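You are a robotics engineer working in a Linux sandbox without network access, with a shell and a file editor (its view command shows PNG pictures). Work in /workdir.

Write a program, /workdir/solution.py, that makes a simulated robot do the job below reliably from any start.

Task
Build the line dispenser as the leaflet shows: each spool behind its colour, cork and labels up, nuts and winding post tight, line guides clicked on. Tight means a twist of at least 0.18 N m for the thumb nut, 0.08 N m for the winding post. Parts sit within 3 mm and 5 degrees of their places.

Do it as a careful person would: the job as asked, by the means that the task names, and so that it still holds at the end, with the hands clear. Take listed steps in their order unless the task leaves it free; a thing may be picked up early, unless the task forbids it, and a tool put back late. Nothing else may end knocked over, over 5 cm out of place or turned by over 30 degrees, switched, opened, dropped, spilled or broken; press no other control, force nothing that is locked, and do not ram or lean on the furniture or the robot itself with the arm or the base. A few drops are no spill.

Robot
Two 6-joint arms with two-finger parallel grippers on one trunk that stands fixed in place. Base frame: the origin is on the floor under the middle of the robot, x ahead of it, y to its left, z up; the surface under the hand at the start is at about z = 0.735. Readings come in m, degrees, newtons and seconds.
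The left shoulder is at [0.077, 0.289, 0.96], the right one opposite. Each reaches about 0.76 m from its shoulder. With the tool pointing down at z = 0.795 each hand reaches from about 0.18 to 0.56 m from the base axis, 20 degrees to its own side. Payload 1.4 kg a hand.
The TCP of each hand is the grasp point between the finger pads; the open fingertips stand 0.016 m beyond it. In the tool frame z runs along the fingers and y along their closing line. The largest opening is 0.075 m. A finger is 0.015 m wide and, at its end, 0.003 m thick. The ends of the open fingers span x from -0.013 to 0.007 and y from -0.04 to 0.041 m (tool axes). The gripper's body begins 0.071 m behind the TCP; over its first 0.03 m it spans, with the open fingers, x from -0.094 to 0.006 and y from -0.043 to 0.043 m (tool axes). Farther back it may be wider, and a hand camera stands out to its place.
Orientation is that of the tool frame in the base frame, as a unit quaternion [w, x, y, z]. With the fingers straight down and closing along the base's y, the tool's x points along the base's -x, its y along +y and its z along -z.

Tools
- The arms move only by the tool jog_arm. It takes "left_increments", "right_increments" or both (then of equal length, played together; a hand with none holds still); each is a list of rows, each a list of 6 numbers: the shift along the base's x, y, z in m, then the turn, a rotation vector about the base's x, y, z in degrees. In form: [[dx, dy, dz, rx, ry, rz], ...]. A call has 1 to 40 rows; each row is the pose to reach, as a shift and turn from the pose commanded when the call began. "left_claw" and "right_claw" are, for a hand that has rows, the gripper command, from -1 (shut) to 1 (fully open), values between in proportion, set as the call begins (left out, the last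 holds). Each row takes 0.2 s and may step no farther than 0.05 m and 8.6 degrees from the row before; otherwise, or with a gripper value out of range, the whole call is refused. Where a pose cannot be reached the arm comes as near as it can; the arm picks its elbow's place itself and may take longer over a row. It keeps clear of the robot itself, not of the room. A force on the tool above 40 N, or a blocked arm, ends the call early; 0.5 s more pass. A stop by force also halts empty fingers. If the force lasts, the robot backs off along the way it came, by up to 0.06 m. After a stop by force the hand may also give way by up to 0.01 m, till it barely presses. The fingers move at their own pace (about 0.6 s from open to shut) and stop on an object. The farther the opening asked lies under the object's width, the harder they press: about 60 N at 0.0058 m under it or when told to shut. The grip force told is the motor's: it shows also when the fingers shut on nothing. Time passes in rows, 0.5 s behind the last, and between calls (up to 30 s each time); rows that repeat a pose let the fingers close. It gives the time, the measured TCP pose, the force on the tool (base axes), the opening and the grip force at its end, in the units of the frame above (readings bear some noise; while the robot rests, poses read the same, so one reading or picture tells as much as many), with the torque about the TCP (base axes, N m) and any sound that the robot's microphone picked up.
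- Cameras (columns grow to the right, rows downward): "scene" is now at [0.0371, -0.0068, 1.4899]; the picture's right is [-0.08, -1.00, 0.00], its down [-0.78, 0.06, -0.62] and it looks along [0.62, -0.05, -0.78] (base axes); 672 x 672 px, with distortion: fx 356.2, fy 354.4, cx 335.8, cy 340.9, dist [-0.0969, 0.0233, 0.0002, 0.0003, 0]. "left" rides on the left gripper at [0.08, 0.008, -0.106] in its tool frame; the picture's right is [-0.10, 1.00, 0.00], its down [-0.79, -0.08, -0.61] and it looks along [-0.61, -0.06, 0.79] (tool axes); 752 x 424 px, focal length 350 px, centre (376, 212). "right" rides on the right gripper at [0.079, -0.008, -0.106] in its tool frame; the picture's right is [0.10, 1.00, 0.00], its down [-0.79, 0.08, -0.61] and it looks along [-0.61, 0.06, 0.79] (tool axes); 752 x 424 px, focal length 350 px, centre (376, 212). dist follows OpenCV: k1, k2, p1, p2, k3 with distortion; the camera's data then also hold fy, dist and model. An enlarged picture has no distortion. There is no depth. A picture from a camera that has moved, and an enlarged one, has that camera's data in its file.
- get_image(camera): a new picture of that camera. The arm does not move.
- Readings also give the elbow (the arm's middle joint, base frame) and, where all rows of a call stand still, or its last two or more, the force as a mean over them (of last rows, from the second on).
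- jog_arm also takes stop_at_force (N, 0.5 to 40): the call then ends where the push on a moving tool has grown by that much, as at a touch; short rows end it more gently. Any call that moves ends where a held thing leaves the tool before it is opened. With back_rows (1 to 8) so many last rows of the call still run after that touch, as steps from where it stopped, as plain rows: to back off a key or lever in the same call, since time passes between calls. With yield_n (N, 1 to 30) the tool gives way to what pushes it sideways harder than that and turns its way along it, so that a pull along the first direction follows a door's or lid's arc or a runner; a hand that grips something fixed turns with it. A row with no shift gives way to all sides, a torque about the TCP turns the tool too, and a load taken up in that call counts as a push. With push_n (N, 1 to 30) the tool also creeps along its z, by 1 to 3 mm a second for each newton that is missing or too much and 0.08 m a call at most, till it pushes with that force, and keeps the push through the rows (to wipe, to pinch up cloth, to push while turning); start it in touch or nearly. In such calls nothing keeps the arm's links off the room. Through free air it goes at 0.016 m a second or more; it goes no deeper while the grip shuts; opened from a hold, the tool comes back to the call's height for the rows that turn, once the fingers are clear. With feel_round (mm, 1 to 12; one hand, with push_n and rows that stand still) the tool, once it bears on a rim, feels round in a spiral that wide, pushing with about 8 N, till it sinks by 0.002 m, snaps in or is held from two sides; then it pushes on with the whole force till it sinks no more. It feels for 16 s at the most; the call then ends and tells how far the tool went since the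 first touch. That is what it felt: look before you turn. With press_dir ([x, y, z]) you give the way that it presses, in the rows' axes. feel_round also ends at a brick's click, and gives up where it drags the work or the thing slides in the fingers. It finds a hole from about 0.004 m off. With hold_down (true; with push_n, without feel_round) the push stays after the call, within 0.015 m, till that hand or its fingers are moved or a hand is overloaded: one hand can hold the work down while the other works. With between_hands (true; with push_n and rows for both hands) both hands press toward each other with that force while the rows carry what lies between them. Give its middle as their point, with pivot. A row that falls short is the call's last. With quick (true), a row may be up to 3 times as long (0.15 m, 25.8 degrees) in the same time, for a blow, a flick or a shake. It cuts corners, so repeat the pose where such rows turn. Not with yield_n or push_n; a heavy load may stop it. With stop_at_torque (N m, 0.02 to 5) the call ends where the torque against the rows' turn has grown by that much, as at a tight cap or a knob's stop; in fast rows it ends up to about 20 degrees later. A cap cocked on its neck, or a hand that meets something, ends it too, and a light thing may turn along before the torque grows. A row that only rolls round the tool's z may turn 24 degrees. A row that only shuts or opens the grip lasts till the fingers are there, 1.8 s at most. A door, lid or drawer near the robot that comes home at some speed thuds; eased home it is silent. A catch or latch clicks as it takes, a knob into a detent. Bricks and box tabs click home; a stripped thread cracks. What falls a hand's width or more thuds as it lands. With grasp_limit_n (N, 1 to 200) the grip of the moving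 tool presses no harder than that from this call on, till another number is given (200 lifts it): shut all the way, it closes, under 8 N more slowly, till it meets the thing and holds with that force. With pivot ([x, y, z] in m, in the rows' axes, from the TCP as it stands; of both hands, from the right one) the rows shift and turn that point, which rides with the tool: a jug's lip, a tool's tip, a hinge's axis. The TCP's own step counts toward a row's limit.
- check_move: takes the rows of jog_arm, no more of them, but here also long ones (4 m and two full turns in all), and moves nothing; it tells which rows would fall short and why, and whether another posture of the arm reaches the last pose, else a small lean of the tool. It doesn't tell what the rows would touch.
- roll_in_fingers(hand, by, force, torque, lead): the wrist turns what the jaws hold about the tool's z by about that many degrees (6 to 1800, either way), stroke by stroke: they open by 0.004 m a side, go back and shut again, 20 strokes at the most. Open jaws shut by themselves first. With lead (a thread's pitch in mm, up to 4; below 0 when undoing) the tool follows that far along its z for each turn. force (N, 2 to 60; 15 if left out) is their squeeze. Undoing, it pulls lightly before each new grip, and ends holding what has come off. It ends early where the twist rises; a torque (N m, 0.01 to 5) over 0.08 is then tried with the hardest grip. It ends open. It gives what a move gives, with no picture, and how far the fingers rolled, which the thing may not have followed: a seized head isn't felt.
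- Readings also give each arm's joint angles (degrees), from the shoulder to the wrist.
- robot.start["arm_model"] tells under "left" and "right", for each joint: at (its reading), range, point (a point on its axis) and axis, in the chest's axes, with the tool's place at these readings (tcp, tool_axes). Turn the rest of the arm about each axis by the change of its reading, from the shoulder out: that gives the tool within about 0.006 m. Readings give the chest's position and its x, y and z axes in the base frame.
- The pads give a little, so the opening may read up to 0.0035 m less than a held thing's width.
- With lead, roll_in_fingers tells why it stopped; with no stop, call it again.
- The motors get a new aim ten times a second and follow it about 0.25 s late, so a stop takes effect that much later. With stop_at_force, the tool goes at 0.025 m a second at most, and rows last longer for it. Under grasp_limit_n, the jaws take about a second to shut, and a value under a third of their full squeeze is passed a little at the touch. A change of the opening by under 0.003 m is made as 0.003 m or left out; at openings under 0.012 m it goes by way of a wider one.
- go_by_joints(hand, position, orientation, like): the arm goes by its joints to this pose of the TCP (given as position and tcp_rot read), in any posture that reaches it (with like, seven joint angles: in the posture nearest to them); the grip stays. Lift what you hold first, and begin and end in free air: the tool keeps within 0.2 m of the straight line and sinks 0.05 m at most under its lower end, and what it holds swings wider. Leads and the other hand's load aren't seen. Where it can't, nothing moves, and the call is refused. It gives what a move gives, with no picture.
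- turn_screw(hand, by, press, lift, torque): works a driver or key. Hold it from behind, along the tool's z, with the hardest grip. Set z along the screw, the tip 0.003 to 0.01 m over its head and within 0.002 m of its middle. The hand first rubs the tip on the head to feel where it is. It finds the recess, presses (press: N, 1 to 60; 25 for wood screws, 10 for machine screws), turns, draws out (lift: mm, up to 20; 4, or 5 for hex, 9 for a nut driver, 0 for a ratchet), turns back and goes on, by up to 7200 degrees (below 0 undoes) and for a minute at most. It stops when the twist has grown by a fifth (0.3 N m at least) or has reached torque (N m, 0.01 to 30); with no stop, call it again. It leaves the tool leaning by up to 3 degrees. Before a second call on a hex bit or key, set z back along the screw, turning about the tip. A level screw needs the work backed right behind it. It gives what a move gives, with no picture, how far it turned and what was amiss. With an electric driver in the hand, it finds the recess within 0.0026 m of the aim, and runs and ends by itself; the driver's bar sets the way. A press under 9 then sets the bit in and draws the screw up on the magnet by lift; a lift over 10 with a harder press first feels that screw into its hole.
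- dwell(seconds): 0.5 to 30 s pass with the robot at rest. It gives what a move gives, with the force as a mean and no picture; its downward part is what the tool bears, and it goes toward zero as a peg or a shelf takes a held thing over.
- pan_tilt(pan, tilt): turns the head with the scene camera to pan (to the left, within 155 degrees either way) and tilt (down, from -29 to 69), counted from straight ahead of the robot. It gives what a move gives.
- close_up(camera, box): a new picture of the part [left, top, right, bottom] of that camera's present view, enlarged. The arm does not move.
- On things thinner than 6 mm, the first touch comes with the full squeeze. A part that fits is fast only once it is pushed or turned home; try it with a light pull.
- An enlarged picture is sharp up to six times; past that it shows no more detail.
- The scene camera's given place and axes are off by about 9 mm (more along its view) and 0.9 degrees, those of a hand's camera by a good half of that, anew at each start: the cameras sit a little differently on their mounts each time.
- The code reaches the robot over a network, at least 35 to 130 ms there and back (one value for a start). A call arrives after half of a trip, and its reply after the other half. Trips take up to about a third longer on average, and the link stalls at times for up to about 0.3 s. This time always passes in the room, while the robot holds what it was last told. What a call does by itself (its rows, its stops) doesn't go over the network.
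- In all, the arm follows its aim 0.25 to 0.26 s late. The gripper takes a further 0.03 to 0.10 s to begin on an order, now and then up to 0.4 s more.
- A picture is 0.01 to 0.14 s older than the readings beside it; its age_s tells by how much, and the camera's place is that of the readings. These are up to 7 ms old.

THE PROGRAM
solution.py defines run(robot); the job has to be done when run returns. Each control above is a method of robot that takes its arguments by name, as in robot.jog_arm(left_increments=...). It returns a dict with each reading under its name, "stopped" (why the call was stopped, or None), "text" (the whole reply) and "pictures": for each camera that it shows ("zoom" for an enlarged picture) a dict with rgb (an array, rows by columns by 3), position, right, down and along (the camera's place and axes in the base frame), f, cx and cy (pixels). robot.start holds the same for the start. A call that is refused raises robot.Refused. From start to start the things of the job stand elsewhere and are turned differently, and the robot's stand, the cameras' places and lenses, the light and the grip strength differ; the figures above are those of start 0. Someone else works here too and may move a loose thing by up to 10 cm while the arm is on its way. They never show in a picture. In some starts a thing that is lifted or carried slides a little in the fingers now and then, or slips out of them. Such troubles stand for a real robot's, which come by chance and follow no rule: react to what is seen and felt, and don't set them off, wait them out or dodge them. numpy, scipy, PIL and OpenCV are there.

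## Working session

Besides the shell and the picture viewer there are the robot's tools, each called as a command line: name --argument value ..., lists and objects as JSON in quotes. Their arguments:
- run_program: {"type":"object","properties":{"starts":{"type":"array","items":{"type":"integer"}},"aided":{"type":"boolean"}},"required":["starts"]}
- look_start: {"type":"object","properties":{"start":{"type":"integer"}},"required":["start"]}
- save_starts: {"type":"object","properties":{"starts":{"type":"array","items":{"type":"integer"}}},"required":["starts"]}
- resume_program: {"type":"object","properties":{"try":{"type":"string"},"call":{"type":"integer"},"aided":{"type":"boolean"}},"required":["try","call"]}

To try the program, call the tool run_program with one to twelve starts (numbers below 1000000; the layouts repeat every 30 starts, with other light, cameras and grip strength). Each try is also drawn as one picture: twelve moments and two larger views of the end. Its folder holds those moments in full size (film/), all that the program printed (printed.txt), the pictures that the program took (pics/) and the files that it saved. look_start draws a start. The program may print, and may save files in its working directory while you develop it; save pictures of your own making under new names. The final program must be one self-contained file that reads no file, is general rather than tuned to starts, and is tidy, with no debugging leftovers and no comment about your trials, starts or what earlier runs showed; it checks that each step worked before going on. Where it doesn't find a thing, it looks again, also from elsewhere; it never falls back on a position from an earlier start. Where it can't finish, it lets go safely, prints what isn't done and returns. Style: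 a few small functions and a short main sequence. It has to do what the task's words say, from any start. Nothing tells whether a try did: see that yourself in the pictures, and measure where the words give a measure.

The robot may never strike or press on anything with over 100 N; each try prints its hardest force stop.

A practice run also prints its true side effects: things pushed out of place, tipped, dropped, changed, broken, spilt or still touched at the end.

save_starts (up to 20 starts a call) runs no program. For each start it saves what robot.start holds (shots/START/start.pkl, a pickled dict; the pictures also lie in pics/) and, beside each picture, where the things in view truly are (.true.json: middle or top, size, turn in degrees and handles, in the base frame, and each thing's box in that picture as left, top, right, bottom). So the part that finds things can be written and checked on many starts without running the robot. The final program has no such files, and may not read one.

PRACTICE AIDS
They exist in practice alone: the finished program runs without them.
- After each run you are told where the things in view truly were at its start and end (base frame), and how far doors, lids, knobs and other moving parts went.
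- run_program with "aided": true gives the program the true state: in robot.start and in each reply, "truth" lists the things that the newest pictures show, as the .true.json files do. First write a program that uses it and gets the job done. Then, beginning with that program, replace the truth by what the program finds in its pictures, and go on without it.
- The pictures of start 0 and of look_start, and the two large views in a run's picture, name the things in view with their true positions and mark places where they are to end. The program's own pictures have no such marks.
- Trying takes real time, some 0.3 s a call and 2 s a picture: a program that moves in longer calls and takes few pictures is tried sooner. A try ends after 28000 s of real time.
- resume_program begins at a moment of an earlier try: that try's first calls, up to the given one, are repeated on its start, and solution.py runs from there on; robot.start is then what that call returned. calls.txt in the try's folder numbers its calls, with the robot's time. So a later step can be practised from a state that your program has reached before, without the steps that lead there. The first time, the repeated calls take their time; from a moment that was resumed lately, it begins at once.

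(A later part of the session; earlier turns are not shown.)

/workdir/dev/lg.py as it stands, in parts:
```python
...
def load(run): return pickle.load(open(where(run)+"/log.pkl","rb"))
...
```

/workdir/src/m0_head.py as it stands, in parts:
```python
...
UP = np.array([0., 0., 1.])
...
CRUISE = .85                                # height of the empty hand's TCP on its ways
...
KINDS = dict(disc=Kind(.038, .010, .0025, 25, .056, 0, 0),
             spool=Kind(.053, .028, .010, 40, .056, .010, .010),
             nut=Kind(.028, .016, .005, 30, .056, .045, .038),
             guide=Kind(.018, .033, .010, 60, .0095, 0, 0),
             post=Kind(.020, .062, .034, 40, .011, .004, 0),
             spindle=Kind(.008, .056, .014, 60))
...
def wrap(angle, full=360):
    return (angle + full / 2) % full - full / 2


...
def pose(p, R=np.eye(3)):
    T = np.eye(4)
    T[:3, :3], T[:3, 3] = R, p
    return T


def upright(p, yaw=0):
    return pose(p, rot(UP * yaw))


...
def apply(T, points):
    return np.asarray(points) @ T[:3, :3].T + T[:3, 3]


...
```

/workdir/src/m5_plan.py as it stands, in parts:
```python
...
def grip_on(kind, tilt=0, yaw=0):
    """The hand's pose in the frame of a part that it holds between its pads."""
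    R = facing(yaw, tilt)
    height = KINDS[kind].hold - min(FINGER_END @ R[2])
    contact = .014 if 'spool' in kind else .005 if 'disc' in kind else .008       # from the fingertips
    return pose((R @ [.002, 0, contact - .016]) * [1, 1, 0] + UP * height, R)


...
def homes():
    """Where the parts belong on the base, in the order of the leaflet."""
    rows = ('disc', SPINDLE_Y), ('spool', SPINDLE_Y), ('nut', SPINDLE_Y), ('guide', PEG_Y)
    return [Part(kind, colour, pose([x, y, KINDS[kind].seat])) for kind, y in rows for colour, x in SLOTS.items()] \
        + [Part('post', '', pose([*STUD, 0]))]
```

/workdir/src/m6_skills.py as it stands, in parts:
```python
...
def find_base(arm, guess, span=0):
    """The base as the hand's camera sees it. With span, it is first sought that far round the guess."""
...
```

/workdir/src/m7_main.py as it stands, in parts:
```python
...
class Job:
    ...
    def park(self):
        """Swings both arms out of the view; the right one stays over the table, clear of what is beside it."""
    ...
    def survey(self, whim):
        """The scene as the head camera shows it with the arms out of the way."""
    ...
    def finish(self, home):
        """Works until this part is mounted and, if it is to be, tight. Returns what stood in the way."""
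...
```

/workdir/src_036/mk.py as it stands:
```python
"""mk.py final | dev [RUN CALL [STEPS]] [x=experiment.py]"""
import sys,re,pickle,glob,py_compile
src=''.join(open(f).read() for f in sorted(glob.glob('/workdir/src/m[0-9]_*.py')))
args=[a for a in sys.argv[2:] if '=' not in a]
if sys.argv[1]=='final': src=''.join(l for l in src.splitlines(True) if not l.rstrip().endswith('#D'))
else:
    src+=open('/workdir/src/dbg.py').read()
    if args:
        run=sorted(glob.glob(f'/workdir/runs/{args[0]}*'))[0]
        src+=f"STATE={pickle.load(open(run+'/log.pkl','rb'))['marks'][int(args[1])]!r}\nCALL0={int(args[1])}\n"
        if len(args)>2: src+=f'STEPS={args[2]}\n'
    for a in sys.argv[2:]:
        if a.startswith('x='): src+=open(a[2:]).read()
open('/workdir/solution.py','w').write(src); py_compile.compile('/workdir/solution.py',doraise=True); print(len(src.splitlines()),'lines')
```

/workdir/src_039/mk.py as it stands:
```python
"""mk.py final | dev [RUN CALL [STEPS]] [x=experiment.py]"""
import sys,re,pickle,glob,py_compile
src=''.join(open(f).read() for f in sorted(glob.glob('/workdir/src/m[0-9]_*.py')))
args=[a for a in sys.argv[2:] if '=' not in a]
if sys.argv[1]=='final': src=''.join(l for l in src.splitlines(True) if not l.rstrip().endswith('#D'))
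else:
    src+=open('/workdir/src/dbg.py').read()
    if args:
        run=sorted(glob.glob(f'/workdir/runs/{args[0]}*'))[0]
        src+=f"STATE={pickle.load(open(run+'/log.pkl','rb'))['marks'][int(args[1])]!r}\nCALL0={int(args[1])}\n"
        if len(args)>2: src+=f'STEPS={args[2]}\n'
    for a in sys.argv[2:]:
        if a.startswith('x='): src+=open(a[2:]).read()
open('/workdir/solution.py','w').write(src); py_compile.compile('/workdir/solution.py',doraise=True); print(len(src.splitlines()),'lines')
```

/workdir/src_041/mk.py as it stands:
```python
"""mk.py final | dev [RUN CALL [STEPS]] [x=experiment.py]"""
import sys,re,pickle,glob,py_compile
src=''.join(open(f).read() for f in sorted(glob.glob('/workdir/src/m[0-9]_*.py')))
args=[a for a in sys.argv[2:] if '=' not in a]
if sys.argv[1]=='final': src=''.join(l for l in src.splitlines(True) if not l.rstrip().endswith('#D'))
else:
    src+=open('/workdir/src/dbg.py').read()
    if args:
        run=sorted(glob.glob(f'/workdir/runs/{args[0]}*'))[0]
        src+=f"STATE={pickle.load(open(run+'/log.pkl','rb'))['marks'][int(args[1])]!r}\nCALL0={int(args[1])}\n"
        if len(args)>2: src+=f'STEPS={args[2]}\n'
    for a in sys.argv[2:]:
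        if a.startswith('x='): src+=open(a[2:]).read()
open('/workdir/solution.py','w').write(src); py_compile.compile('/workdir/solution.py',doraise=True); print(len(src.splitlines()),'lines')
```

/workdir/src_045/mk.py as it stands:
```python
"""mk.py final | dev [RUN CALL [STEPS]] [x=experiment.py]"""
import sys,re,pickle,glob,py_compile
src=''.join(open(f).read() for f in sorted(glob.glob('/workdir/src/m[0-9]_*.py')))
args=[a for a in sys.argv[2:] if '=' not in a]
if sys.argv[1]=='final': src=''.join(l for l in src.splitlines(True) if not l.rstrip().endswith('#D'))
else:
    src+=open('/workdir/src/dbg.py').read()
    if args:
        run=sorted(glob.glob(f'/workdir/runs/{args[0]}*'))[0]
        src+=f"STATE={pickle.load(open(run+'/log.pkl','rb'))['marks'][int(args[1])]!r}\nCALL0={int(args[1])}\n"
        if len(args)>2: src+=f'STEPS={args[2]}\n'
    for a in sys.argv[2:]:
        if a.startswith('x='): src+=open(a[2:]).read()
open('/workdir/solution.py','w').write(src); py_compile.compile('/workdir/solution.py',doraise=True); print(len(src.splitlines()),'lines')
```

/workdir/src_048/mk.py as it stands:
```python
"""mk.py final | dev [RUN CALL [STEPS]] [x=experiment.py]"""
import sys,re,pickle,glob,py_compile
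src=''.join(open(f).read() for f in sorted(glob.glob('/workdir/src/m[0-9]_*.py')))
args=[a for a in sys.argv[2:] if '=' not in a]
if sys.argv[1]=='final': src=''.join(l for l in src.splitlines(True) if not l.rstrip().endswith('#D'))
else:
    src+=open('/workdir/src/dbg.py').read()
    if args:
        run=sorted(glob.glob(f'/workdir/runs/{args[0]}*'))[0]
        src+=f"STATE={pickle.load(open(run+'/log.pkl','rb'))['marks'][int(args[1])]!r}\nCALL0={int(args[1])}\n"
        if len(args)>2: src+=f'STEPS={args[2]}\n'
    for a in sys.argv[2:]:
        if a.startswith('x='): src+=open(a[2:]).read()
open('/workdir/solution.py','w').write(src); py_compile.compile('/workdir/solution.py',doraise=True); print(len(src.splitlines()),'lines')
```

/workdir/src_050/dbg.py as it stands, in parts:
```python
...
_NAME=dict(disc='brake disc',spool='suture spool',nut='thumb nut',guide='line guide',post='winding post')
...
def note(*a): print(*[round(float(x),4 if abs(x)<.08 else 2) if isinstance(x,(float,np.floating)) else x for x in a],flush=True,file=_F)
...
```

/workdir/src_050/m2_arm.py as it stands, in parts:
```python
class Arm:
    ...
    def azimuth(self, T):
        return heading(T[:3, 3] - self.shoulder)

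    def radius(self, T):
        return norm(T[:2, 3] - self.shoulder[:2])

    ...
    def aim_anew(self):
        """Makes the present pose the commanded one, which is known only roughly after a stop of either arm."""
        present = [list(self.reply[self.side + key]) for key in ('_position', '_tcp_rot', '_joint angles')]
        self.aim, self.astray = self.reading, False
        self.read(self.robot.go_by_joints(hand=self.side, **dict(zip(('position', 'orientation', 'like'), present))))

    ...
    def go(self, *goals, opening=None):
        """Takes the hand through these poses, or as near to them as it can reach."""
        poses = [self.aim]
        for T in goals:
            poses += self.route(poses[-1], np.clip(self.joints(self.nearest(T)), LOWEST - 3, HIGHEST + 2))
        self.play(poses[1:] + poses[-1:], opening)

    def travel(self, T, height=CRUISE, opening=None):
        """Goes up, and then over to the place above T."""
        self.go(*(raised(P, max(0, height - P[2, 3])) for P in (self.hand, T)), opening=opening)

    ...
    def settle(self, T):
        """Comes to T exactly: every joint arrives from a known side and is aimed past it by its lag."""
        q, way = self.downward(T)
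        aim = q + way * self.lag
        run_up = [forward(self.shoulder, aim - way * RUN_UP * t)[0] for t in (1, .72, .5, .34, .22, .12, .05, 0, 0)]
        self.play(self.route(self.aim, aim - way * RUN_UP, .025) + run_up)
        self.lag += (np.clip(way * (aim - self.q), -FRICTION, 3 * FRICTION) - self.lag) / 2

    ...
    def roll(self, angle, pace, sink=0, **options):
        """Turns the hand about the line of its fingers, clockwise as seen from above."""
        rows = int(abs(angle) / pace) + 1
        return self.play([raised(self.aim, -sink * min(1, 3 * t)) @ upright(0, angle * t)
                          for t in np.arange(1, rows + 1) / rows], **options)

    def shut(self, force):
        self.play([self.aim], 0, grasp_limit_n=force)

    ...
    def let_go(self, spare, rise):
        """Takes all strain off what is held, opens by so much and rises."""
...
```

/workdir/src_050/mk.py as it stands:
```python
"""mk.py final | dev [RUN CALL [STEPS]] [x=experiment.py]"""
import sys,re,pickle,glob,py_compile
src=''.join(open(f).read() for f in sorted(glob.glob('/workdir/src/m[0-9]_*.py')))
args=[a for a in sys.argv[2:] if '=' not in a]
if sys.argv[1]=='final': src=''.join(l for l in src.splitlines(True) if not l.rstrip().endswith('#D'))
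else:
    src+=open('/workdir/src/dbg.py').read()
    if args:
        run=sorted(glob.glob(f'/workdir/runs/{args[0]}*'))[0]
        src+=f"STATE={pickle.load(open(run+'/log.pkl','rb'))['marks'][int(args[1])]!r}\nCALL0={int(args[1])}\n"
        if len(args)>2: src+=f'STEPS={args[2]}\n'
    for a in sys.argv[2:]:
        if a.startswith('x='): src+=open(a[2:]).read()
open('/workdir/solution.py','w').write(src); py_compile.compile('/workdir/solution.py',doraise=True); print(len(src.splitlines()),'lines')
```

resume_program --try "055_start475" --call 987 --aided true

```text
start 475: the program ran to its end; ended at 2407 s after 533 calls; force stops 0; side effects: none; picture: runs/059_start475/film.png
truly, at the start (base frame, m): dispenser base middle [0.492, 0.137, 0.769], turned -9.0 degrees; brake disc middle [0.384, 0.289, 0.74], turned 130.0 degrees; suture spool middle [0.556, 0.284, 0.749], turned -122.0 degrees; suture spool middle [0.728, 0.263, 0.749], turned -87.0 degrees; brake disc middle [0.407, 0.002, 0.74], turned -141.0 degrees; suture spool middle [0.514, 0.396, 0.749], turned -59.0 degrees; thumb nut middle [0.57, -0.174, 0.747], turned 20.0 degrees; line guide middle [0.485, -0.206, 0.755], turned -62.0 degrees; thumb nut middle [0.594, -0.24, 0.747], turned 20.0 degrees; line guide middle [0.503, -0.255, 0.755], turned -82.0 degrees; thumb nut middle [0.618, -0.306, 0.747], turned 20.0 degrees; line guide middle [0.521, -0.303, 0.755], turned -65.0 degrees; winding post middle [0.544, -0.349, 0.77], turned 20.0 degrees; fittings tray middle [0.549, -0.262, 0.74], turned -70.0 degrees
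truly, at the end (base frame, m): dispenser base middle [0.332, -0.021, 0.769], turned -65.0 degrees; suture spool middle [0.318, 0.075, 0.771], turned 107.0 degrees; suture spool middle [0.353, 0.002, 0.771], turned -112.0 degrees; suture spool middle [0.386, -0.07, 0.771], turned 150.0 degrees; thumb nut middle [0.318, 0.074, 0.793], turned 60.0 degrees; line guide middle [0.271, 0.052, 0.763], turned -65.0 degrees; thumb nut middle [0.352, 0.002, 0.793], turned 23.0 degrees; line guide middle [0.305, -0.02, 0.763], turned -65.0 degrees; thumb nut middle [0.386, -0.07, 0.793], turned 18.0 degrees; line guide middle [0.339, -0.092, 0.763], turned 115.0 degrees; winding post middle [0.351, -0.145, 0.778], turned 115.0 degrees
```

```bash
cd /workdir; grep -n -A26 "TEST" runs/059*/notes.txt | cut -c1-130 | head -90; grep -n "stroke\|MOVE\|MISS" runs/059*/notes.txt | cut -c1-150 | head -40
```

```text
126:TEST nut blue left base -65.0 part-base 140.0
127-   aim-q 1.16 motor Nm 0.2 q 0.21 read 0.08 base -65.0 part-base 140.0 None
128-   aim-q 1.82 motor Nm 0.32 q 0.43 read 0.19 base -65.0 part-base 140.0 None
129-   aim-q 2.27 motor Nm 0.4 q 0.87 read 0.2 base -65.0 part-base 140.0 None
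130-   aim-q 2.39 motor Nm 0.42 q 1.64 read 0.22 base -65.0 part-base 140.0 None
131-   aim-q 2.56 motor Nm 0.45 q 2.36 read 0.27 base -65.0 part-base 140.0 None
132-   aim-q 2.52 motor Nm 0.44 q 3.29 read 0.27 base -65.0 part-base 139.0 None
133-   aim-q 2.63 motor Nm 0.46 q 4.06 read 0.29 base -65.0 part-base 139.0 None
134-   aim-q 2.84 motor Nm 0.5 q 4.74 read 0.28 base -65.0 part-base 138.0 None
135-   aim-q 3.05 motor Nm 0.53 q 5.43 read 0.31 base -65.0 part-base 137.0 None
136-   aim-q 3.02 motor Nm 0.53 q 6.35 read 0.37 base -65.0 part-base 137.0 None
137-   aim-q 3.15 motor Nm 0.55 q 7.11 read 0.37 base -65.0 part-base 136.0 None
138-   aim-q 3.16 motor Nm 0.55 q 7.98 read 0.36 base -65.0 part-base 135.0 None
139-   aim-q 3.22 motor Nm 0.56 q 8.82 read 0.4 base -65.0 part-base 135.0 None
140-   aim-q 3.18 motor Nm 0.55 q 9.75 read 0.42 base -65.0 part-base 134.0 None
141-   aim-q 3.36 motor Nm 0.59 q 10.46 read 0.44 base -65.0 part-base 133.0 None
142-   aim-q 3.44 motor Nm 0.6 q 11.27 read 0.42 base -65.0 part-base 132.0 None
143-   aim-q 3.51 motor Nm 0.61 q 12.1 read 0.52 base -65.0 part-base 132.0 None
144-   aim-q 3.59 motor Nm 0.63 q 12.91 read 0.48 base -65.0 part-base 131.0 None
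145-   aim-q 3.67 motor Nm 0.64 q 13.73 read 0.47 base -65.0 part-base 130.0 None
146-   aim-q 3.71 motor Nm 0.65 q 14.58 read 0.53 base -65.0 part-base 130.0 None
147-   aim-q 3.9 motor Nm 0.68 q 15.29 read 0.51 base -65.0 part-base 129.0 None
148-   aim-q 3.93 motor Nm 0.69 q 16.15 read 0.51 base -65.0 part-base 128.0 None
149-   aim-q 4.08 motor Nm 0.71 q 16.89 read 0.54 base -65.0 part-base 127.0 None
150-   aim-q 4.03 motor Nm 0.7 q 17.84 read 0.53 base -65.0 part-base 127.0 None
151-   aim-q 4.1 motor Nm 0.72 q 18.67 read 0.57 base -65.0 part-base 126.0 None
152-   aim-q 4.14 motor Nm 0.72 q 19.53 read 0.58 base -65.0 part-base 125.0 None
--
157:TEST nut yellow left base -65.0 part-base 98.0
158-   aim-q 1.32 motor Nm 0.23 q 0.0688 read 0.12 base -65.0 part-base 98.0 None
159-   aim-q 1.97 motor Nm 0.34 q 0.32 read 0.18 base -65.0 part-base 98.0 None
160-   aim-q 2.39 motor Nm 0.42 q 0.81 read 0.23 base -65.0 part-base 97.0 None
161-   aim-q 2.51 motor Nm 0.44 q 1.6 read 0.23 base -65.0 part-base 97.0 None
162-   aim-q 2.83 motor Nm 0.49 q 2.18 read 0.28 base -65.0 part-base 96.0 None
163-   aim-q 2.69 motor Nm 0.47 q 3.22 read 0.31 base -65.0 part-base 96.0 None
164-   aim-q 2.64 motor Nm 0.46 q 4.19 read 0.3 base -65.0 part-base 95.0 None
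165-   aim-q 2.51 motor Nm 0.44 q 5.22 read 0.27 base -65.0 part-base 95.0 None
166-   aim-q 2.46 motor Nm 0.43 q 6.18 read 0.26 base -65.0 part-base 95.0 None
167-   aim-q 2.31 motor Nm 0.4 q 7.23 read 0.25 base -65.0 part-base 94.0 None
168-   aim-q 2.18 motor Nm 0.38 q 8.28 read 0.22 base -65.0 part-base 94.0 None
169-   aim-q 2.04 motor Nm 0.36 q 9.33 read 0.2 base -65.0 part-base 94.0 None
170-   aim-q 1.82 motor Nm 0.32 q 10.45 read 0.16 base -65.0 part-base 94.0 None
171-   aim-q 2.0 motor Nm 0.35 q 11.18 read 0.23 base -65.0 part-base 94.0 None
172-   aim-q 2.12 motor Nm 0.37 q 11.97 read 0.26 base -65.0 part-base 94.0 None
173-   aim-q 2.52 motor Nm 0.44 q 12.48 read 0.27 base -65.0 part-base 94.0 None
174-   aim-q 2.42 motor Nm 0.42 q 13.49 read 0.33 base -65.0 part-base 93.0 None
175-   aim-q 2.66 motor Nm 0.46 q 14.15 read 0.29 base -65.0 part-base 93.0 None
176-   aim-q 2.94 motor Nm 0.51 q 14.79 read 0.33 base -65.0 part-base 93.0 None
177-   aim-q 2.67 motor Nm 0.47 q 15.97 read 0.32 base -65.0 part-base 92.0 None
178-   aim-q 3.13 motor Nm 0.55 q 16.42 read 0.36 base -65.0 part-base 92.0 None
179-   aim-q 3.2 motor Nm 0.56 q 17.26 read 0.4 base -65.0 part-base 91.0 None
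180-   aim-q 3.44 motor Nm 0.6 q 17.93 read 0.44 base -65.0 part-base 90.0 None
181-   aim-q 3.52 motor Nm 0.61 q 18.77 read 0.46 base -65.0 part-base 90.0 None
182-   aim-q 3.62 motor Nm 0.63 q 19.58 read 0.51 base -65.0 part-base 89.0 None
183-   aim-q 3.66 motor Nm 0.64 q 20.46 read 0.48 base -65.0 part-base 88.0 None
--
188:TEST nut brown right base -65.0 part-base 95.0
189-   aim-q 1.36 motor Nm 0.24 q 0.09 read 0.07 base -65.0 part-base 95.0 None
190-   aim-q 1.95 motor Nm 0.34 q 0.4 read 0.19 base -65.0 part-base 95.0 None
191-   aim-q 2.17 motor Nm 0.38 q 1.08 read 0.2 base -65.0 part-base 95.0 None
192-   aim-q 2.02 motor Nm 0.35 q 2.13 read 0.18 base -65.0 part-base 94.0 None
193-   aim-q 2.04 motor Nm 0.36 q 3.0 read 0.24 base -65.0 part-base 94.0 None
194-   aim-q 2.07 motor Nm 0.36 q 3.88 read 0.23 base -65.0 part-base 94.0 None
195-   aim-q 1.68 motor Nm 0.29 q 5.17 read 0.2 base -65.0 part-base 94.0 None
196-   aim-q 2.07 motor Nm 0.36 q 5.68 read 0.21 base -65.0 part-base 94.0 None
197-   aim-q 2.09 motor Nm 0.36 q 6.56 read 0.22 base -65.0 part-base 94.0 None
198-   aim-q 2.22 motor Nm 0.39 q 7.32 read 0.28 base -65.0 part-base 93.0 None
199-   aim-q 2.51 motor Nm 0.44 q 7.94 read 0.25 base -65.0 part-base 93.0 None
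200-   aim-q 2.55 motor Nm 0.44 q 8.8 read 0.33 base -65.0 part-base 93.0 None
201-   aim-q 2.67 motor Nm 0.47 q 9.58 read 0.32 base -65.0 part-base 92.0 None
202-   aim-q 2.92 motor Nm 0.51 q 10.23 read 0.32 base -65.0 part-base 92.0 None
203-   aim-q 2.65 motor Nm 0.46 q 11.4 read 0.34 base -65.0 part-base 91.0 None
204-   aim-q 2.85 motor Nm 0.5 q 12.11 read 0.36 base -65.0 part-base 90.0 None
205-   aim-q 2.82 motor Nm 0.49 q 13.04 read 0.4 base -65.0 part-base 90.0 None
206-   aim-q 3.04 motor Nm 0.53 q 13.72 read 0.41 base -65.0 part-base 89.0 None
207-   aim-q 3.28 motor Nm 0.57 q 14.39 read 0.4 base -65.0 part-base 88.0 None
208-   aim-q 3.28 motor Nm 0.57 q 15.3 read 0.49 base -65.0 part-base 88.0 None
209-   aim-q 3.48 motor Nm 0.61 q 16.0 read 0.48 base -65.0 part-base 87.0 None
210-   aim-q 3.54 motor Nm 0.62 q 16.84 read 0.47 base -65.0 part-base 86.0 None
211-   aim-q 3.73 motor Nm 0.65 q 17.56 read 0.5 base -65.0 part-base 86.0 None
212-   aim-q 3.94 motor Nm 0.69 q 18.26 read 0.51 base -65.0 part-base 85.0 None
213-   aim-q 3.87 motor Nm 0.68 q 19.23 read 0.53 base -65.0 part-base 84.0 None
214-   aim-q 3.87 motor Nm 0.67 q 20.14 read 0.53 base -65.0 part-base 83.0 None
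3:MOVE tighten left nut blue [-92.  28.] 0
6:stroke 0 0 w 0.0266 rolled 14.69 stops 1 [ 1.14  0.55 -1.1 ]
7:stroke 1 0 w 0.0266 rolled 15.9 stops 2 [ 0.86  0.24 -1.48]
13:MOVE tighten left nut yellow [-12.  28.] 0
16:stroke 0 1 w 0.0266 rolled 22.91 stops 1 [ 1.16 -0.25 -1.26]
17:stroke 1 0 w 0.0266 rolled 26.77 stops 2 [ 1.16 -0.14 -0.75]
23:MOVE tighten right nut brown [68. 28.] 0
26:stroke 0 1 w 0.0266 rolled 22.52 stops 1 [-1.56  1.23 -1.32]
27:stroke 1 0 w 0.0266 rolled 24.5 stops 2 [-1.17  0.64 -0.22]
33:MOVE mount right guide  [ 504. -248.] 95 tilt 0 guide yellow [-12.  -24.1] -180
58:MOVE mount right guide  [ 520.5  -300.87] 110 tilt 0 guide brown [ 68.  -24.1] 0
83:MOVE mount right post  [ 540. -348.] -71 tilt 0 post  [120.4 -36. ] 92
108:MOVE tighten right post  [120.4 -36. ] 92
111:stroke 0 1 w 0.0118 rolled 181.37 stops 0 [ 4.9   3.12 -2.55]
112:stroke 1 0 w 0.0118 rolled 181.37 stops 0 [ 4.6   4.03 -3.45]
113:stroke 2 0 w 0.0118 rolled 181.61 stops 0 [ 4.8   3.52 -3.35]
114:stroke 3 0 w 0.0118 rolled 181.5 stops 0 [ 4.9   3.02 -3.65]
116:stroke 4 0 w 0.0117 rolled 181.48 stops 0 [ 4.72  3.16 -3.66]
117:stroke 5 0 w 0.0115 rolled 86.74 stops 1 [-2.48  3.05 -0.87]
118:stroke 6 0 w 0.0115 rolled 21.77 stops 2 [ 0.41 -1.93 -1.27]
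```

```bash
cd /workdir/src; cat > x9.py <<'E'

def twist_test(job, home, tests):
    r=_R[0]; scene=job.survey(0); kind=KINDS[home.kind]; base=scene.base
    arm=min(job.arms,key=lambda a:a.radius(base@home.pose)); arm.aim_anew(); azimuth=arm.azimuth(base@home.pose)
    def over(base,yaw,height=0): return upright(apply(base,home.pose[:3,3])+UP*(height+.001),azimuth+yaw)@grip_on(home.kind)
    def rel():
        r.get_image(camera=arm.side)
        b=[t for t in r.truth if t['name']=='dispenser base'][0]
        ts=[t for t in r.truth if t['name']==_NAME[home.kind]]
        t=min(ts,key=lambda t:norm(np.array(t['centre'])-(base@home.pose)[:3,3]))
        return 'base',b['yaw'],'part-base',wrap(t['yaw']-b['yaw'])
    arm.travel(over(base,0),CRUISE+.02,opening=.063); base=find_base(arm,base,.035)
    note('TEST',home.kind,home.colour,arm.side,*rel())
    for squeeze,stop in tests:
        arm.go(over(base,40,.04))
        for _ in range(2): arm.settle(over(base,40)); base=find_base(arm,base,.015)
        arm.settle(over(base,40)); arm.shut(squeeze); q0=arm.q[5]
        s=arm.roll(60,10,sink=.002,stop_at_torque=stop); heard=arm.reply.get('heard'); text=arm.text[:0]
        read=arm.reply[arm.side+'_wrist_torque'][2]; q=arm.q[5]-q0; g=arm.reply[arm.side+'_grip_force']
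        arm.let_go(.03,.03)
        note('   squeeze',squeeze,g,'stop',stop,s,'q',q,'read',read,heard,*rel())
    arm.let_go(.03,.06)

def experiment(job):
    job.memory.untight=[]
    for home in homes()[len(job.memory.mounted):]: job.finish(home)
    for home in homes():
        if home.kind=='nut': twist_test(job,home,[(30,.22),(40,.3),(40,.3),(50,.35),(50,.35),(60,.4),(60,.4),(60,.6),(60,2)])
        if home.kind=='post': twist_test(job,home,[(40,.12),(50,.15),(50,.15),(60,.18),(60,.18),(60,.3),(60,2)])
    job.park()
E
python mk.py dev 055_start475 987 x=x9.py
```

```text
1914 lines
```

resume_program --try "055_start475" --call 987 --aided true

```text
start 475: the program ran to its end; ended at 2635 s after 636 calls; force stops 0; side effects: none; picture: runs/060_start475/film.png
truly, at the start (base frame, m): dispenser base middle [0.492, 0.137, 0.769], turned -9.0 degrees; brake disc middle [0.384, 0.289, 0.74], turned 130.0 degrees; suture spool middle [0.556, 0.284, 0.749], turned -122.0 degrees; suture spool middle [0.728, 0.263, 0.749], turned -87.0 degrees; brake disc middle [0.407, 0.002, 0.74], turned -141.0 degrees; suture spool middle [0.514, 0.396, 0.749], turned -59.0 degrees; thumb nut middle [0.57, -0.174, 0.747], turned 20.0 degrees; line guide middle [0.485, -0.206, 0.755], turned -62.0 degrees; thumb nut middle [0.594, -0.24, 0.747], turned 20.0 degrees; line guide middle [0.503, -0.255, 0.755], turned -82.0 degrees; thumb nut middle [0.618, -0.306, 0.747], turned 20.0 degrees; line guide middle [0.521, -0.303, 0.755], turned -65.0 degrees; winding post middle [0.544, -0.349, 0.77], turned 20.0 degrees; fittings tray middle [0.549, -0.262, 0.74], turned -70.0 degrees
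truly, at the end (base frame, m): dispenser base middle [0.332, -0.021, 0.769], turned -65.0 degrees; suture spool middle [0.318, 0.075, 0.771], turned 110.0 degrees; suture spool middle [0.352, 0.002, 0.771], turned -110.0 degrees; suture spool middle [0.386, -0.07, 0.771], turned 153.0 degrees; thumb nut middle [0.318, 0.074, 0.793], turned 63.0 degrees; line guide middle [0.271, 0.052, 0.763], turned -65.0 degrees; thumb nut middle [0.352, 0.002, 0.793], turned 21.0 degrees; line guide middle [0.305, -0.02, 0.763], turned -65.0 degrees; thumb nut middle [0.386, -0.07, 0.793], turned 17.0 degrees; line guide middle [0.339, -0.093, 0.763], turned 115.0 degrees; winding post middle [0.351, -0.145, 0.778], turned -16.0 degrees
```

```bash
cd /workdir; grep -n -A10 "TEST" runs/060*/notes.txt | grep -v "^[0-9]*-base" | cut -c1-150 | head -5;  grep -n "TEST\|squeeze" runs/060*/notes.txt | cut -c1-150
```

```text
93:TEST nut blue left base -65.0 part-base 142.0
96-   squeeze 30 26.6 stop 0.22 True q 14.21 read -0.08 None base -65.0 part-base 142.0
99-   squeeze 40 30.4 stop 0.3 True q 14.7 read -0.15 None base -65.0 part-base 141.0
102-   squeeze 40 30.6 stop 0.3 True q 15.73 read -0.12 None base -65.0 part-base 140.0
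--
93:TEST nut blue left base -65.0 part-base 142.0
96:   squeeze 30 26.6 stop 0.22 True q 14.21 read -0.08 None base -65.0 part-base 142.0
99:   squeeze 40 30.4 stop 0.3 True q 14.7 read -0.15 None base -65.0 part-base 141.0
102:   squeeze 40 30.6 stop 0.3 True q 15.73 read -0.12 None base -65.0 part-base 140.0
105:   squeeze 50 54.5 stop 0.35 True q 16.03 read -0.25 None base -65.0 part-base 137.0
108:   squeeze 50 55.1 stop 0.35 True q 6.34 read -0.49 None base -65.0 part-base 139.0
111:   squeeze 60 55.1 stop 0.4 True q 16.36 read -0.29 None base -65.0 part-base 137.0
114:   squeeze 60 55.1 stop 0.4 True q 17.6 read -0.24 None base -65.0 part-base 136.0
117:   squeeze 60 53.4 stop 0.6 True q 26.55 read -0.16 None base -65.0 part-base 130.0
120:   squeeze 60 55.0 stop 2 False q 49.01 read 0.43 None base -65.0 part-base 128.0
123:TEST nut yellow left base -65.0 part-base 101.0
126:   squeeze 30 26.9 stop 0.22 True q 20.77 read -0.18 None base -65.0 part-base 100.0
129:   squeeze 40 30.7 stop 0.3 True q 22.71 read -0.19 None base -65.0 part-base 97.0
132:   squeeze 40 31.2 stop 0.3 True q 23.94 read -0.14 None base -65.0 part-base 97.0
135:   squeeze 50 54.7 stop 0.35 True q 4.74 read -0.28 None base -65.0 part-base 93.0
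138:   squeeze 50 55.2 stop 0.35 True q 3.99 read -0.23 None base -65.0 part-base 89.0
141:   squeeze 60 55.0 stop 0.4 True q 4.18 read -0.25 None base -65.0 part-base 88.0
144:   squeeze 60 55.1 stop 0.4 True q 4.69 read -0.26 None base -65.0 part-base 88.0
147:   squeeze 60 55.0 stop 0.6 True q 7.69 read -0.11 None base -65.0 part-base 86.0
150:   squeeze 60 55.0 stop 2 False q 49.61 read 0.34 None base -65.0 part-base 86.0
153:TEST nut brown right base -65.0 part-base 97.0
156:   squeeze 30 26.1 stop 0.22 True q 18.8 read -0.16 None base -65.0 part-base 97.0
159:   squeeze 40 29.7 stop 0.3 True q 19.24 read -0.16 None base -65.0 part-base 96.0
162:   squeeze 40 31.2 stop 0.3 True q 22.84 read -0.13 None base -65.0 part-base 94.0
165:   squeeze 50 54.8 stop 0.35 True q 6.37 read -0.53 None base -65.0 part-base 94.0
168:   squeeze 50 55.2 stop 0.35 True q 6.69 read -0.46 None base -65.0 part-base 93.0
171:   squeeze 60 55.3 stop 0.4 True q 8.61 read -0.44 None base -65.0 part-base 95.0
174:   squeeze 60 55.2 stop 0.4 True q 23.93 read -0.4 None base -65.0 part-base 89.0
177:   squeeze 60 55.0 stop 0.6 True q 35.47 read -0.34 None base -65.0 part-base 83.0
180:   squeeze 60 54.4 stop 2 False q 49.47 read 0.32 None base -65.0 part-base 82.0
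183:TEST post  right base -65.0 part-base 52.0
186:   squeeze 40 34.2 stop 0.12 True q 9.46 read -0.17 None base -65.0 part-base 49.0
189:   squeeze 50 54.6 stop 0.15 True q 15.59 read -0.18 None base -65.0 part-base 50.0
192:   squeeze 50 55.0 stop 0.15 True q 9.34 read -0.21 None base -65.0 part-base 51.0
195:   squeeze 60 54.8 stop 0.18 True q 11.17 read -0.19 None base -65.0 part-base 52.0
198:   squeeze 60 54.9 stop 0.18 True q 12.24 read -0.19 None base -65.0 part-base 49.0
201:   squeeze 60 54.5 stop 0.3 False q 50.47 read 0.31 None base -65.0 part-base 49.0
204:   squeeze 60 54.7 stop 2 False q 49.26 read 0.29 None base -65.0 part-base 49.0
```

```bash
cd /workdir/src; python - <<'E'
s=open('x9.py').read()
s=s.replace("for squeeze,stop in tests:","for squeeze,stop,pace in tests:").replace("arm.roll(60,10,","arm.roll(58,pace,").replace("'stop',stop,s,","'stop',stop,'pace',pace,s,")
s=s.replace("[(30,.22),(40,.3),(40,.3),(50,.35),(50,.35),(60,.4),(60,.4),(60,.6),(60,2)]","[(60,.25,1.5),(60,.35,1.5),(60,.35,1.5),(60,.45,1.5),(60,2,1.5)]")
s=s.replace("[(40,.12),(50,.15),(50,.15),(60,.18),(60,.18),(60,.3),(60,2)]","[(60,.06,1.5),(60,.1,1.5),(60,.14,1.5),(60,.18,1.5),(60,.18,1.5),(40,.12,10),(60,.16,1.5),(40,.12,10),(60,.16,1.5),(60,2,1.5)]")
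open('x10.py','w').write(s)
E
python mk.py dev 055_start475 987 x=x10.py
```

```text
1914 lines
```

resume_program --try "055_start475" --call 987 --aided true

```text
start 475: the program ran to its end; ended at 2526 s after 523 calls; force stops 0; side effects: none; picture: runs/061_start475/film.png
truly, at the start (base frame, m): dispenser base middle [0.492, 0.137, 0.769], turned -9.0 degrees; brake disc middle [0.384, 0.289, 0.74], turned 130.0 degrees; suture spool middle [0.556, 0.284, 0.749], turned -122.0 degrees; suture spool middle [0.728, 0.263, 0.749], turned -87.0 degrees; brake disc middle [0.407, 0.002, 0.74], turned -141.0 degrees; suture spool middle [0.514, 0.396, 0.749], turned -59.0 degrees; thumb nut middle [0.57, -0.174, 0.747], turned 20.0 degrees; line guide middle [0.485, -0.206, 0.755], turned -62.0 degrees; thumb nut middle [0.594, -0.24, 0.747], turned 20.0 degrees; line guide middle [0.503, -0.255, 0.755], turned -82.0 degrees; thumb nut middle [0.618, -0.306, 0.747], turned 20.0 degrees; line guide middle [0.521, -0.303, 0.755], turned -65.0 degrees; winding post middle [0.544, -0.349, 0.77], turned 20.0 degrees; fittings tray middle [0.549, -0.262, 0.74], turned -70.0 degrees
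truly, at the end (base frame, m): dispenser base middle [0.332, -0.021, 0.769], turned -65.0 degrees; suture spool middle [0.318, 0.075, 0.771], turned 109.0 degrees; suture spool middle [0.353, 0.002, 0.771], turned -111.0 degrees; suture spool middle [0.386, -0.07, 0.771], turned 152.0 degrees; thumb nut middle [0.318, 0.074, 0.793], turned 64.0 degrees; line guide middle [0.271, 0.052, 0.763], turned -65.0 degrees; thumb nut middle [0.352, 0.002, 0.793], turned 22.0 degrees; line guide middle [0.305, -0.02, 0.763], turned -65.0 degrees; thumb nut middle [0.386, -0.07, 0.793], turned 18.0 degrees; line guide middle [0.339, -0.093, 0.763], turned 115.0 degrees; winding post middle [0.351, -0.145, 0.778], turned -16.0 degrees
```

```bash
cd /workdir; grep -n "TEST\|squeeze\|stroke" runs/061*/notes.txt | cut -c1-150
```

```text
81:stroke 0 1 w 0.0118 rolled 181.36 stops 0 [ 4.96  3.27 -3.21]
82:stroke 1 0 w 0.0118 rolled 181.36 stops 0 [ 4.96  3.57 -3.61]
83:stroke 2 0 w 0.0118 rolled 181.25 stops 0 [ 4.56  4.07 -2.51]
84:stroke 3 0 w 0.0118 rolled 181.41 stops 0 [ 4.96  3.36 -2.71]
86:stroke 4 0 w 0.0117 rolled 181.39 stops 0 [ 4.31  4.09 -2.96]
87:stroke 5 0 w 0.0115 rolled 90.79 stops 1 [-2.99  3.17 -0.36]
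88:stroke 6 0 w 0.0115 rolled 4.3 stops 2 [-0.18  0.57 -0.96]
94:TEST nut blue left base -65.0 part-base 142.0
97:   squeeze 60 55.3 stop 0.25 pace 1.5 True q 0.66 read -0.08 None base -65.0 part-base 142.0
100:   squeeze 60 54.4 stop 0.35 pace 1.5 True q 11.03 read 0.01 None base -65.0 part-base 141.0
103:   squeeze 60 52.2 stop 0.35 pace 1.5 True q 12.64 read 0.02 None base -65.0 part-base 140.0
106:   squeeze 60 51.8 stop 0.45 pace 1.5 True q 17.12 read 0.02 None base -65.0 part-base 137.0
109:   squeeze 60 54.9 stop 2 pace 1.5 False q 49.09 read 0.41 None base -65.0 part-base 129.0
112:TEST nut yellow left base -65.0 part-base 101.0
115:   squeeze 60 55.0 stop 0.25 pace 1.5 True q 0.43 read -0.02 None base -65.0 part-base 100.0
118:   squeeze 60 55.3 stop 0.35 pace 1.5 True q 1.08 read -0.06 None base -65.0 part-base 100.0
121:   squeeze 60 55.2 stop 0.35 pace 1.5 True q 1.14 read -0.01 None base -65.0 part-base 99.0
124:   squeeze 60 52.0 stop 0.45 pace 1.5 True q 25.33 read 0.01 None base -65.0 part-base 94.0
127:   squeeze 60 55.1 stop 2 pace 1.5 False q 50.43 read 0.3 None base -65.0 part-base 87.0
130:TEST nut brown right base -65.0 part-base 97.0
133:   squeeze 60 54.6 stop 0.25 pace 1.5 True q 0.46 read 0.0 None base -65.0 part-base 97.0
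136:   squeeze 60 55.1 stop 0.35 pace 1.5 True q 2.01 read -0.01 None base -65.0 part-base 96.0
139:   squeeze 60 54.7 stop 0.35 pace 1.5 True q 1.54 read 0.04 None base -65.0 part-base 95.0
142:   squeeze 60 54.7 stop 0.45 pace 1.5 True q 22.85 read 0.05 None base -65.0 part-base 90.0
145:   squeeze 60 54.3 stop 2 pace 1.5 False q 50.26 read 0.26 None base -65.0 part-base 83.0
148:TEST post  right base -65.0 part-base 51.0
151:   squeeze 60 55.2 stop 0.06 pace 1.5 True q 0.56 read -0.01 None base -65.0 part-base 51.0
154:   squeeze 60 54.5 stop 0.1 pace 1.5 True q 3.29 read -0.08 None base -65.0 part-base 49.0
157:   squeeze 60 54.9 stop 0.14 pace 1.5 True q 0.83 read 0.02 None base -65.0 part-base 49.0
160:   squeeze 60 55.1 stop 0.18 pace 1.5 True q 6.39 read 0.03 None base -65.0 part-base 49.0
163:   squeeze 60 55.4 stop 0.18 pace 1.5 True q 7.95 read 0.03 None base -65.0 part-base 49.0
166:   squeeze 40 32.7 stop 0.12 pace 10 True q 5.53 read -0.17 None base -65.0 part-base 54.0
169:   squeeze 60 54.7 stop 0.16 pace 1.5 True q 12.24 read 0.04 None base -65.0 part-base 49.0
172:   squeeze 40 33.5 stop 0.12 pace 10 True q 3.41 read -0.19 None base -65.0 part-base 51.0
175:   squeeze 60 54.7 stop 0.16 pace 1.5 True q 5.99 read 0.02 None base -65.0 part-base 49.0
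178:   squeeze 60 55.0 stop 2 pace 1.5 False q 49.3 read 0.31 None base -65.0 part-base 49.0
```

```bash
cd /workdir; python - <<'E'
import re,glob,numpy as np
# full-squeeze grip forces and free-running torque readings across starts
for d in sorted(glob.glob('runs/05[45]_start*'))[:3]:
    print(d); L=open(d+'/calls.txt').read().splitlines(); 
    print(*[l[:260] for l in L if 'stop_at_torque' in l][:3],sep='\n'); break
E
cat src/dbg.py | head -60
```

```text
runs/054_start453


# ---- development only ----
import pickle as _pk, traceback as _tb
np.set_printoptions(precision=2, suppress=True, linewidth=200)
_NAME=dict(disc='brake disc',spool='suture spool',nut='thumb nut',guide='line guide',post='winding post')
_KEPT=[]; _R=[]; _F=open('notes.txt','w')
def note(*a): print(*[round(float(x),4 if abs(x)<.08 else 2) if isinstance(x,(float,np.floating)) else x for x in a],flush=True,file=_F)
def clock(r): return f't={r.time} call={r.n} pics={r.pics}'
def keep(view,kind,guess,T,n): _KEPT.append(dict(pic=_R[0].pics,call=_R[0].n,pose=view.pose,f=view.f,centre=view.centre,kind=kind,guess=guess,T=T,n=n,truth=_R[0].truth))
def describe(m):
    out=[]
    for d in m.details[1:]:
        if isinstance(d,Part): out+=[d.kind,d.colour,d.pose[:2,3]*1e3,round(float(heading(d.pose[:3,0])))]
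        elif isinstance(d,np.ndarray) and d.shape==(4,4): out+=['tilt',round(np.degrees(np.arccos(-d[2,2])))] if d[2,2]<0 else ['to',d[:2,3]*1e3]
        else: out.append(d)
    return out
def truth(arm,kind,T,fresh=False,rel=None):
    r=_R[0]; kind=FALLS[kind].kind if kind in FALLS else kind
    if not r.aided: return ''
    if fresh: arm.look()
    ts=[t for t in r.truth or [] if t['name']==_NAME[kind]]
    if not ts: return 'T none'
    t=min(ts,key=lambda t:norm(np.array(t['centre'])-T[:3,3])); b=[x for x in r.truth if x['name']=='dispenser base']
    if rel is not None and b:
        B=upright([*b[0]['centre'][:2],BASE_TOP],b[0]['yaw']); c=apply(inv(B),t['centre'])-UP*KINDS[kind].height/2
        return f"T-est {(c-rel[:3,3])*1e3} tilt {t['tilt']} yaw {wrap(t['yaw']-b[0]['yaw'],180)}"
    return f"T {t['centre']} tilt {t['tilt']}"
class _Rec:
    def __init__(s,robot):
        s.r=robot; s.start=robot.start; s.Refused=robot.Refused; s.n=globals().get('CALL0',0); s.pics=0; s.time=0; s.truth=robot.start.get('truth'); s.aided=s.truth is not None; s.log=[]
    def __getattr__(s,name):
        f=getattr(s.r,name)
        def g(**kw):
            s.n+=1
            try: res=f(**kw)
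            except s.Refused as e: note('REFUSED',name,str(e)[:300]); s.n-=1; raise
            s.pics+=len(res.get('pictures') or {}); s.time=res.get('time',s.time)
            if res.get('pictures'): s.truth=res.get('truth')
            for l in res['text'].split('\n'):
                if 'heard' in l or 'out of reach' in l or (l.startswith('stopped') and 'torque grew' not in l): note('  !!',s.n,l[:200])
            s.log.append((s.n,name,{k:v for k,v in kw.items() if 'increments' not in k},{k:v for k,v in res.items() if k not in('pictures','text')},{c:{k:v for k,v in p.items() if k!='rgb'} for c,p in (res.get('pictures') or {}).items()}))
            return res
        return g
_MARKS={}
def mark(job):
    r=_R[0]; arms=[{k:(v if k!='camera' else dict(v.__dict__,rgb=np.zeros((424,752,0)))) for k,v in a.__dict__.items() if k not in('robot','other')} for a in job.arms]
    d={k:v for k,v in job.__dict__.items() if k not in('robot','arms','unready','memory')}
    _MARKS[r.n]=_pk.dumps(dict(arms=arms,job=d,memory={k:[tuple(p) for p in v] for k,v in job.memory.__dict__.items() if k!='orderly'},unready=len(job.unready))); note('---- mark',r.n)
_run=run
def run(robot):
    global Job,homes
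    r=_Rec(robot); _R.append(r)
    try:
        if 'STATE' not in globals(): return _run(r)
        S=_pk.loads(STATE); job=Job.__new__(Job); job.__dict__.update(S['job']); job.robot=r; job.arms=[]
        for d in S['arms']:
            a=Arm.__new__(Arm); a.__dict__.update(d); a.robot=r; a.camera=View.__new__(View); a.camera.__dict__.update(d['camera']); job.arms.append(a)
        job.memory=Memory(); job.memory.__dict__.update({k:[Part(*p) for p in v] for k,v in S.get('memory',dict(mounted=S.get('mounted'))).items()}); job.unready=job.arms[2-S['unready']:]; job.arms[0].other,job.arms[1].other=job.arms[::-1]
        if 'experiment' in globals(): return experiment(job)
        for home in homes()[len(job.memory.mounted):][:globals().get('STEPS',99)]:
```

```bash
cd /workdir; cat > dev/tq.py <<'E'
import pickle,glob,sys,numpy as np
for d in sorted(sum((glob.glob(f'runs/{p}_start*') for p in sys.argv[1:]),[])):
    P=pickle.load(open(d+'/log.pkl','rb')); L=P['log'] if 'log' in P else None
    full={'left':[], 'right':[]}; free={}; back={}
    for n,name,kw,res,_ in L:
        for s in full:
            if kw.get(s+'_claw')==-1 and kw.get('grasp_limit_n')==60: full[s].append(res[s+'_grip_force'])
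        if 'stop_at_torque' in kw:
            s=min(full,key=lambda s:res[s+'_width'])
            (back if res['stopped'] else free).setdefault((s[0],kw['stop_at_torque']),[]).append(res[s+'_wrist_torque'][2])
    print(d[5:],'full',{s[0]:round(np.mean(v),1) for s,v in full.items() if v},'free',{k:(round(np.mean(v),2),round(np.std(v),2)) for k,v in free.items()},'back',{k:round(np.mean(v),2) for k,v in back.items()})
E
python dev/tq.py 054 055 | sed 's/np.float64//g'
```

```text
054_start453 full {'l': (54.6), 'r': (54.7)} free {('l', 0.22): ((0.07), (0.02)), ('r', 0.22): ((0.04), (0.02)), ('r', 0.12): ((0.03), (0.01))} back {('l', 0.22): (-0.2), ('r', 0.22): (-0.24), ('r', 0.12): (-0.17)}
054_start454 full {'r': (58.9)} free {('r', 0.22): ((0.07), (0.04)), ('r', 0.12): ((0.03), (0.01))} back {('r', 0.22): (-0.25), ('r', 0.12): (-0.18)}
054_start455 full {'l': (53.4), 'r': (52.8)} free {('l', 0.22): ((0.05), (0.03)), ('r', 0.22): ((0.05), (0.03)), ('r', 0.12): ((0.03), (0.01))} back {('l', 0.22): (-0.27), ('r', 0.22): (-0.27), ('r', 0.12): (-0.2)}
054_start456 full {'l': (59.1), 'r': (59.2)} free {('l', 0.22): ((0.08), (0.04)), ('r', 0.22): ((0.04), (0.03)), ('r', 0.12): ((0.03), (0.01))} back {('l', 0.22): (-0.22), ('r', 0.22): (-0.16), ('r', 0.12): (-0.17)}
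054_start457 full {'l': (58.1), 'r': (57.9)} free {('l', 0.22): ((0.07), (0.03)), ('r', 0.22): ((0.06), (0.03)), ('r', 0.12): ((0.05), (0.02))} back {('l', 0.22): (-0.2), ('r', 0.22): (-0.18), ('r', 0.12): (-0.15)}
054_start458 full {'l': (53.9), 'r': (54.1)} free {('l', 0.22): ((0.05), (0.03)), ('l', 0.12): ((0.04), (0.02))} back {('l', 0.22): (-0.27), ('l', 0.12): (-0.2)}
054_start459 full {'l': (50.8), 'r': (51.0)} free {('l', 0.22): ((0.07), (0.06)), ('r', 0.22): ((0.07), (0.08)), ('r', 0.12): ((0.05), (0.02))} back {('l', 0.22): (-0.26), ('r', 0.22): (-0.22), ('r', 0.12): (-0.19)}
054_start460 full {'l': (52.0), 'r': (52.1)} free {('l', 0.22): ((0.07), (0.02)), ('r', 0.22): ((0.07), (0.02)), ('r', 0.12): ((0.04), (0.01))} back {('l', 0.22): (-0.17), ('r', 0.22): (-0.16), ('r', 0.12): (-0.14)}
054_start461 full {'l': (53.0), 'r': (53.0)} free {('l', 0.22): ((0.08), (0.05)), ('r', 0.22): ((0.08), (0.05)), ('r', 0.12): ((0.07), (0.01))} back {('l', 0.22): (-0.32), ('r', 0.22): (-0.26), ('r', 0.12): (-0.17)}
054_start462 full {'l': (55.5), 'r': (56.0)} free {('l', 0.22): ((0.06), (0.03)), ('l', 0.12): ((0.02), (0.02))} back {('l', 0.22): (-0.24), ('l', 0.12): (-0.15)}
054_start463 full {'l': (50.1), 'r': (50.0)} free {('l', 0.22): ((0.06), (0.03)), ('r', 0.22): ((0.05), (0.02)), ('r', 0.12): ((0.05), (0.01))} back {('l', 0.22): (-0.15), ('r', 0.22): (-0.26), ('r', 0.12): (-0.18)}
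054_start464 full {'l': (58.0), 'r': (58.0)} free {('l', 0.22): ((0.06), (0.02)), ('l', 0.12): ((0.05), (0.02))} back {('l', 0.22): (-0.24), ('l', 0.12): (-0.19)}
055_start465 full {'l': (53.5), 'r': (53.0)} free {('l', 0.22): ((0.05), (0.04)), ('r', 0.22): ((0.06), (0.02)), ('r', 0.12): ((0.04), (0.02))} back {('l', 0.22): (-0.25), ('r', 0.22): (-0.25), ('r', 0.12): (-0.2)}
055_start466 full {'l': (55.2), 'r': (55.0)} free {('l', 0.22): ((0.05), (0.04)), ('l', 0.12): ((0.02), (0.02))} back {('l', 0.22): (-0.26), ('l', 0.12): (-0.17)}
055_start467 full {'l': (55.0), 'r': (54.9)} free {('l', 0.22): ((0.05), (0.03)), ('r', 0.22): ((0.1), (0.06)), ('r', 0.12): ((0.06), (0.01))} back {('l', 0.22): (-0.2), ('r', 0.22): (-0.16), ('r', 0.12): (-0.18)}
055_start468 full {'r': (57.9)} free {('r', 0.22): ((0.05), (0.03)), ('l', 0.22): ((0.07), (0.05)), ('l', 0.12): ((0.05), (0.01))} back {('r', 0.22): (-0.21), ('l', 0.22): (-0.23), ('l', 0.12): (-0.19)}
055_start469 full {'l': (57.6), 'r': (57.9)} free {('r', 0.22): ((0.05), (0.03)), ('l', 0.22): ((0.06), (0.02)), ('l', 0.12): ((0.03), (0.01))} back {('r', 0.22): (-0.2), ('l', 0.22): (-0.21), ('l', 0.12): (-0.16)}
055_start470 full {'l': (54.8), 'r': (55.1)} free {('l', 0.22): ((0.07), (0.02)), ('r', 0.22): ((0.06), (0.03)), ('r', 0.12): ((0.06), (0.02))} back {('l', 0.22): (-0.14), ('r', 0.22): (-0.14), ('r', 0.12): (-0.17)}
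055_start471 full {'l': (54.3), 'r': (54.0)} free {('r', 0.22): ((0.08), (0.05)), ('l', 0.22): ((0.06), (0.05)), ('l', 0.12): ((0.04), (0.01))} back {('r', 0.22): (-0.24), ('l', 0.22): (-0.29), ('l', 0.12): (-0.18)}
055_start472 full {'l': (55.2), 'r': (55.0)} free {('r', 0.22): ((0.07), (0.05)), ('l', 0.22): ((0.07), (0.03)), ('l', 0.12): ((0.06), (0.02))} back {('r', 0.22): (-0.24), ('l', 0.22): (-0.12), ('l', 0.12): (-0.16)}
055_start473 full {'l': (50.9), 'r': (51.0)} free {('l', 0.22): ((0.06), (0.04)), ('l', 0.12): ((0.06), (0.02))} back {('l', 0.22): (-0.29), ('l', 0.12): (-0.18)}
055_start474 full {'l': (55.8), 'r': (55.9)} free {('l', 0.22): ((0.07), (0.03)), ('r', 0.22): ((0.06), (0.02)), ('r', 0.12): ((0.03), (0.02))} back {('l', 0.22): (-0.18), ('r', 0.22): (-0.19), ('r', 0.12): (-0.17)}
055_start475 full {'l': (55.2), 'r': (54.8)} free {('l', 0.22): ((0.06), (0.06)), ('r', 0.22): ((0.07), (0.03)), ('r', 0.12): ((0.04), (0.01))} back {('l', 0.22): (-0.2), ('r', 0.22): (-0.26), ('r', 0.12): (-0.2)}
055_start476 full {'l': (56.0), 'r': (56.1)} free {('l', 0.22): ((0.09), (0.04)), ('r', 0.22): ((0.08), (0.04)), ('r', 0.12): ((0.06), (0.02))} back {('l', 0.22): (-0.25), ('r', 0.22): (-0.25), ('r', 0.12): (-0.17)}
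```

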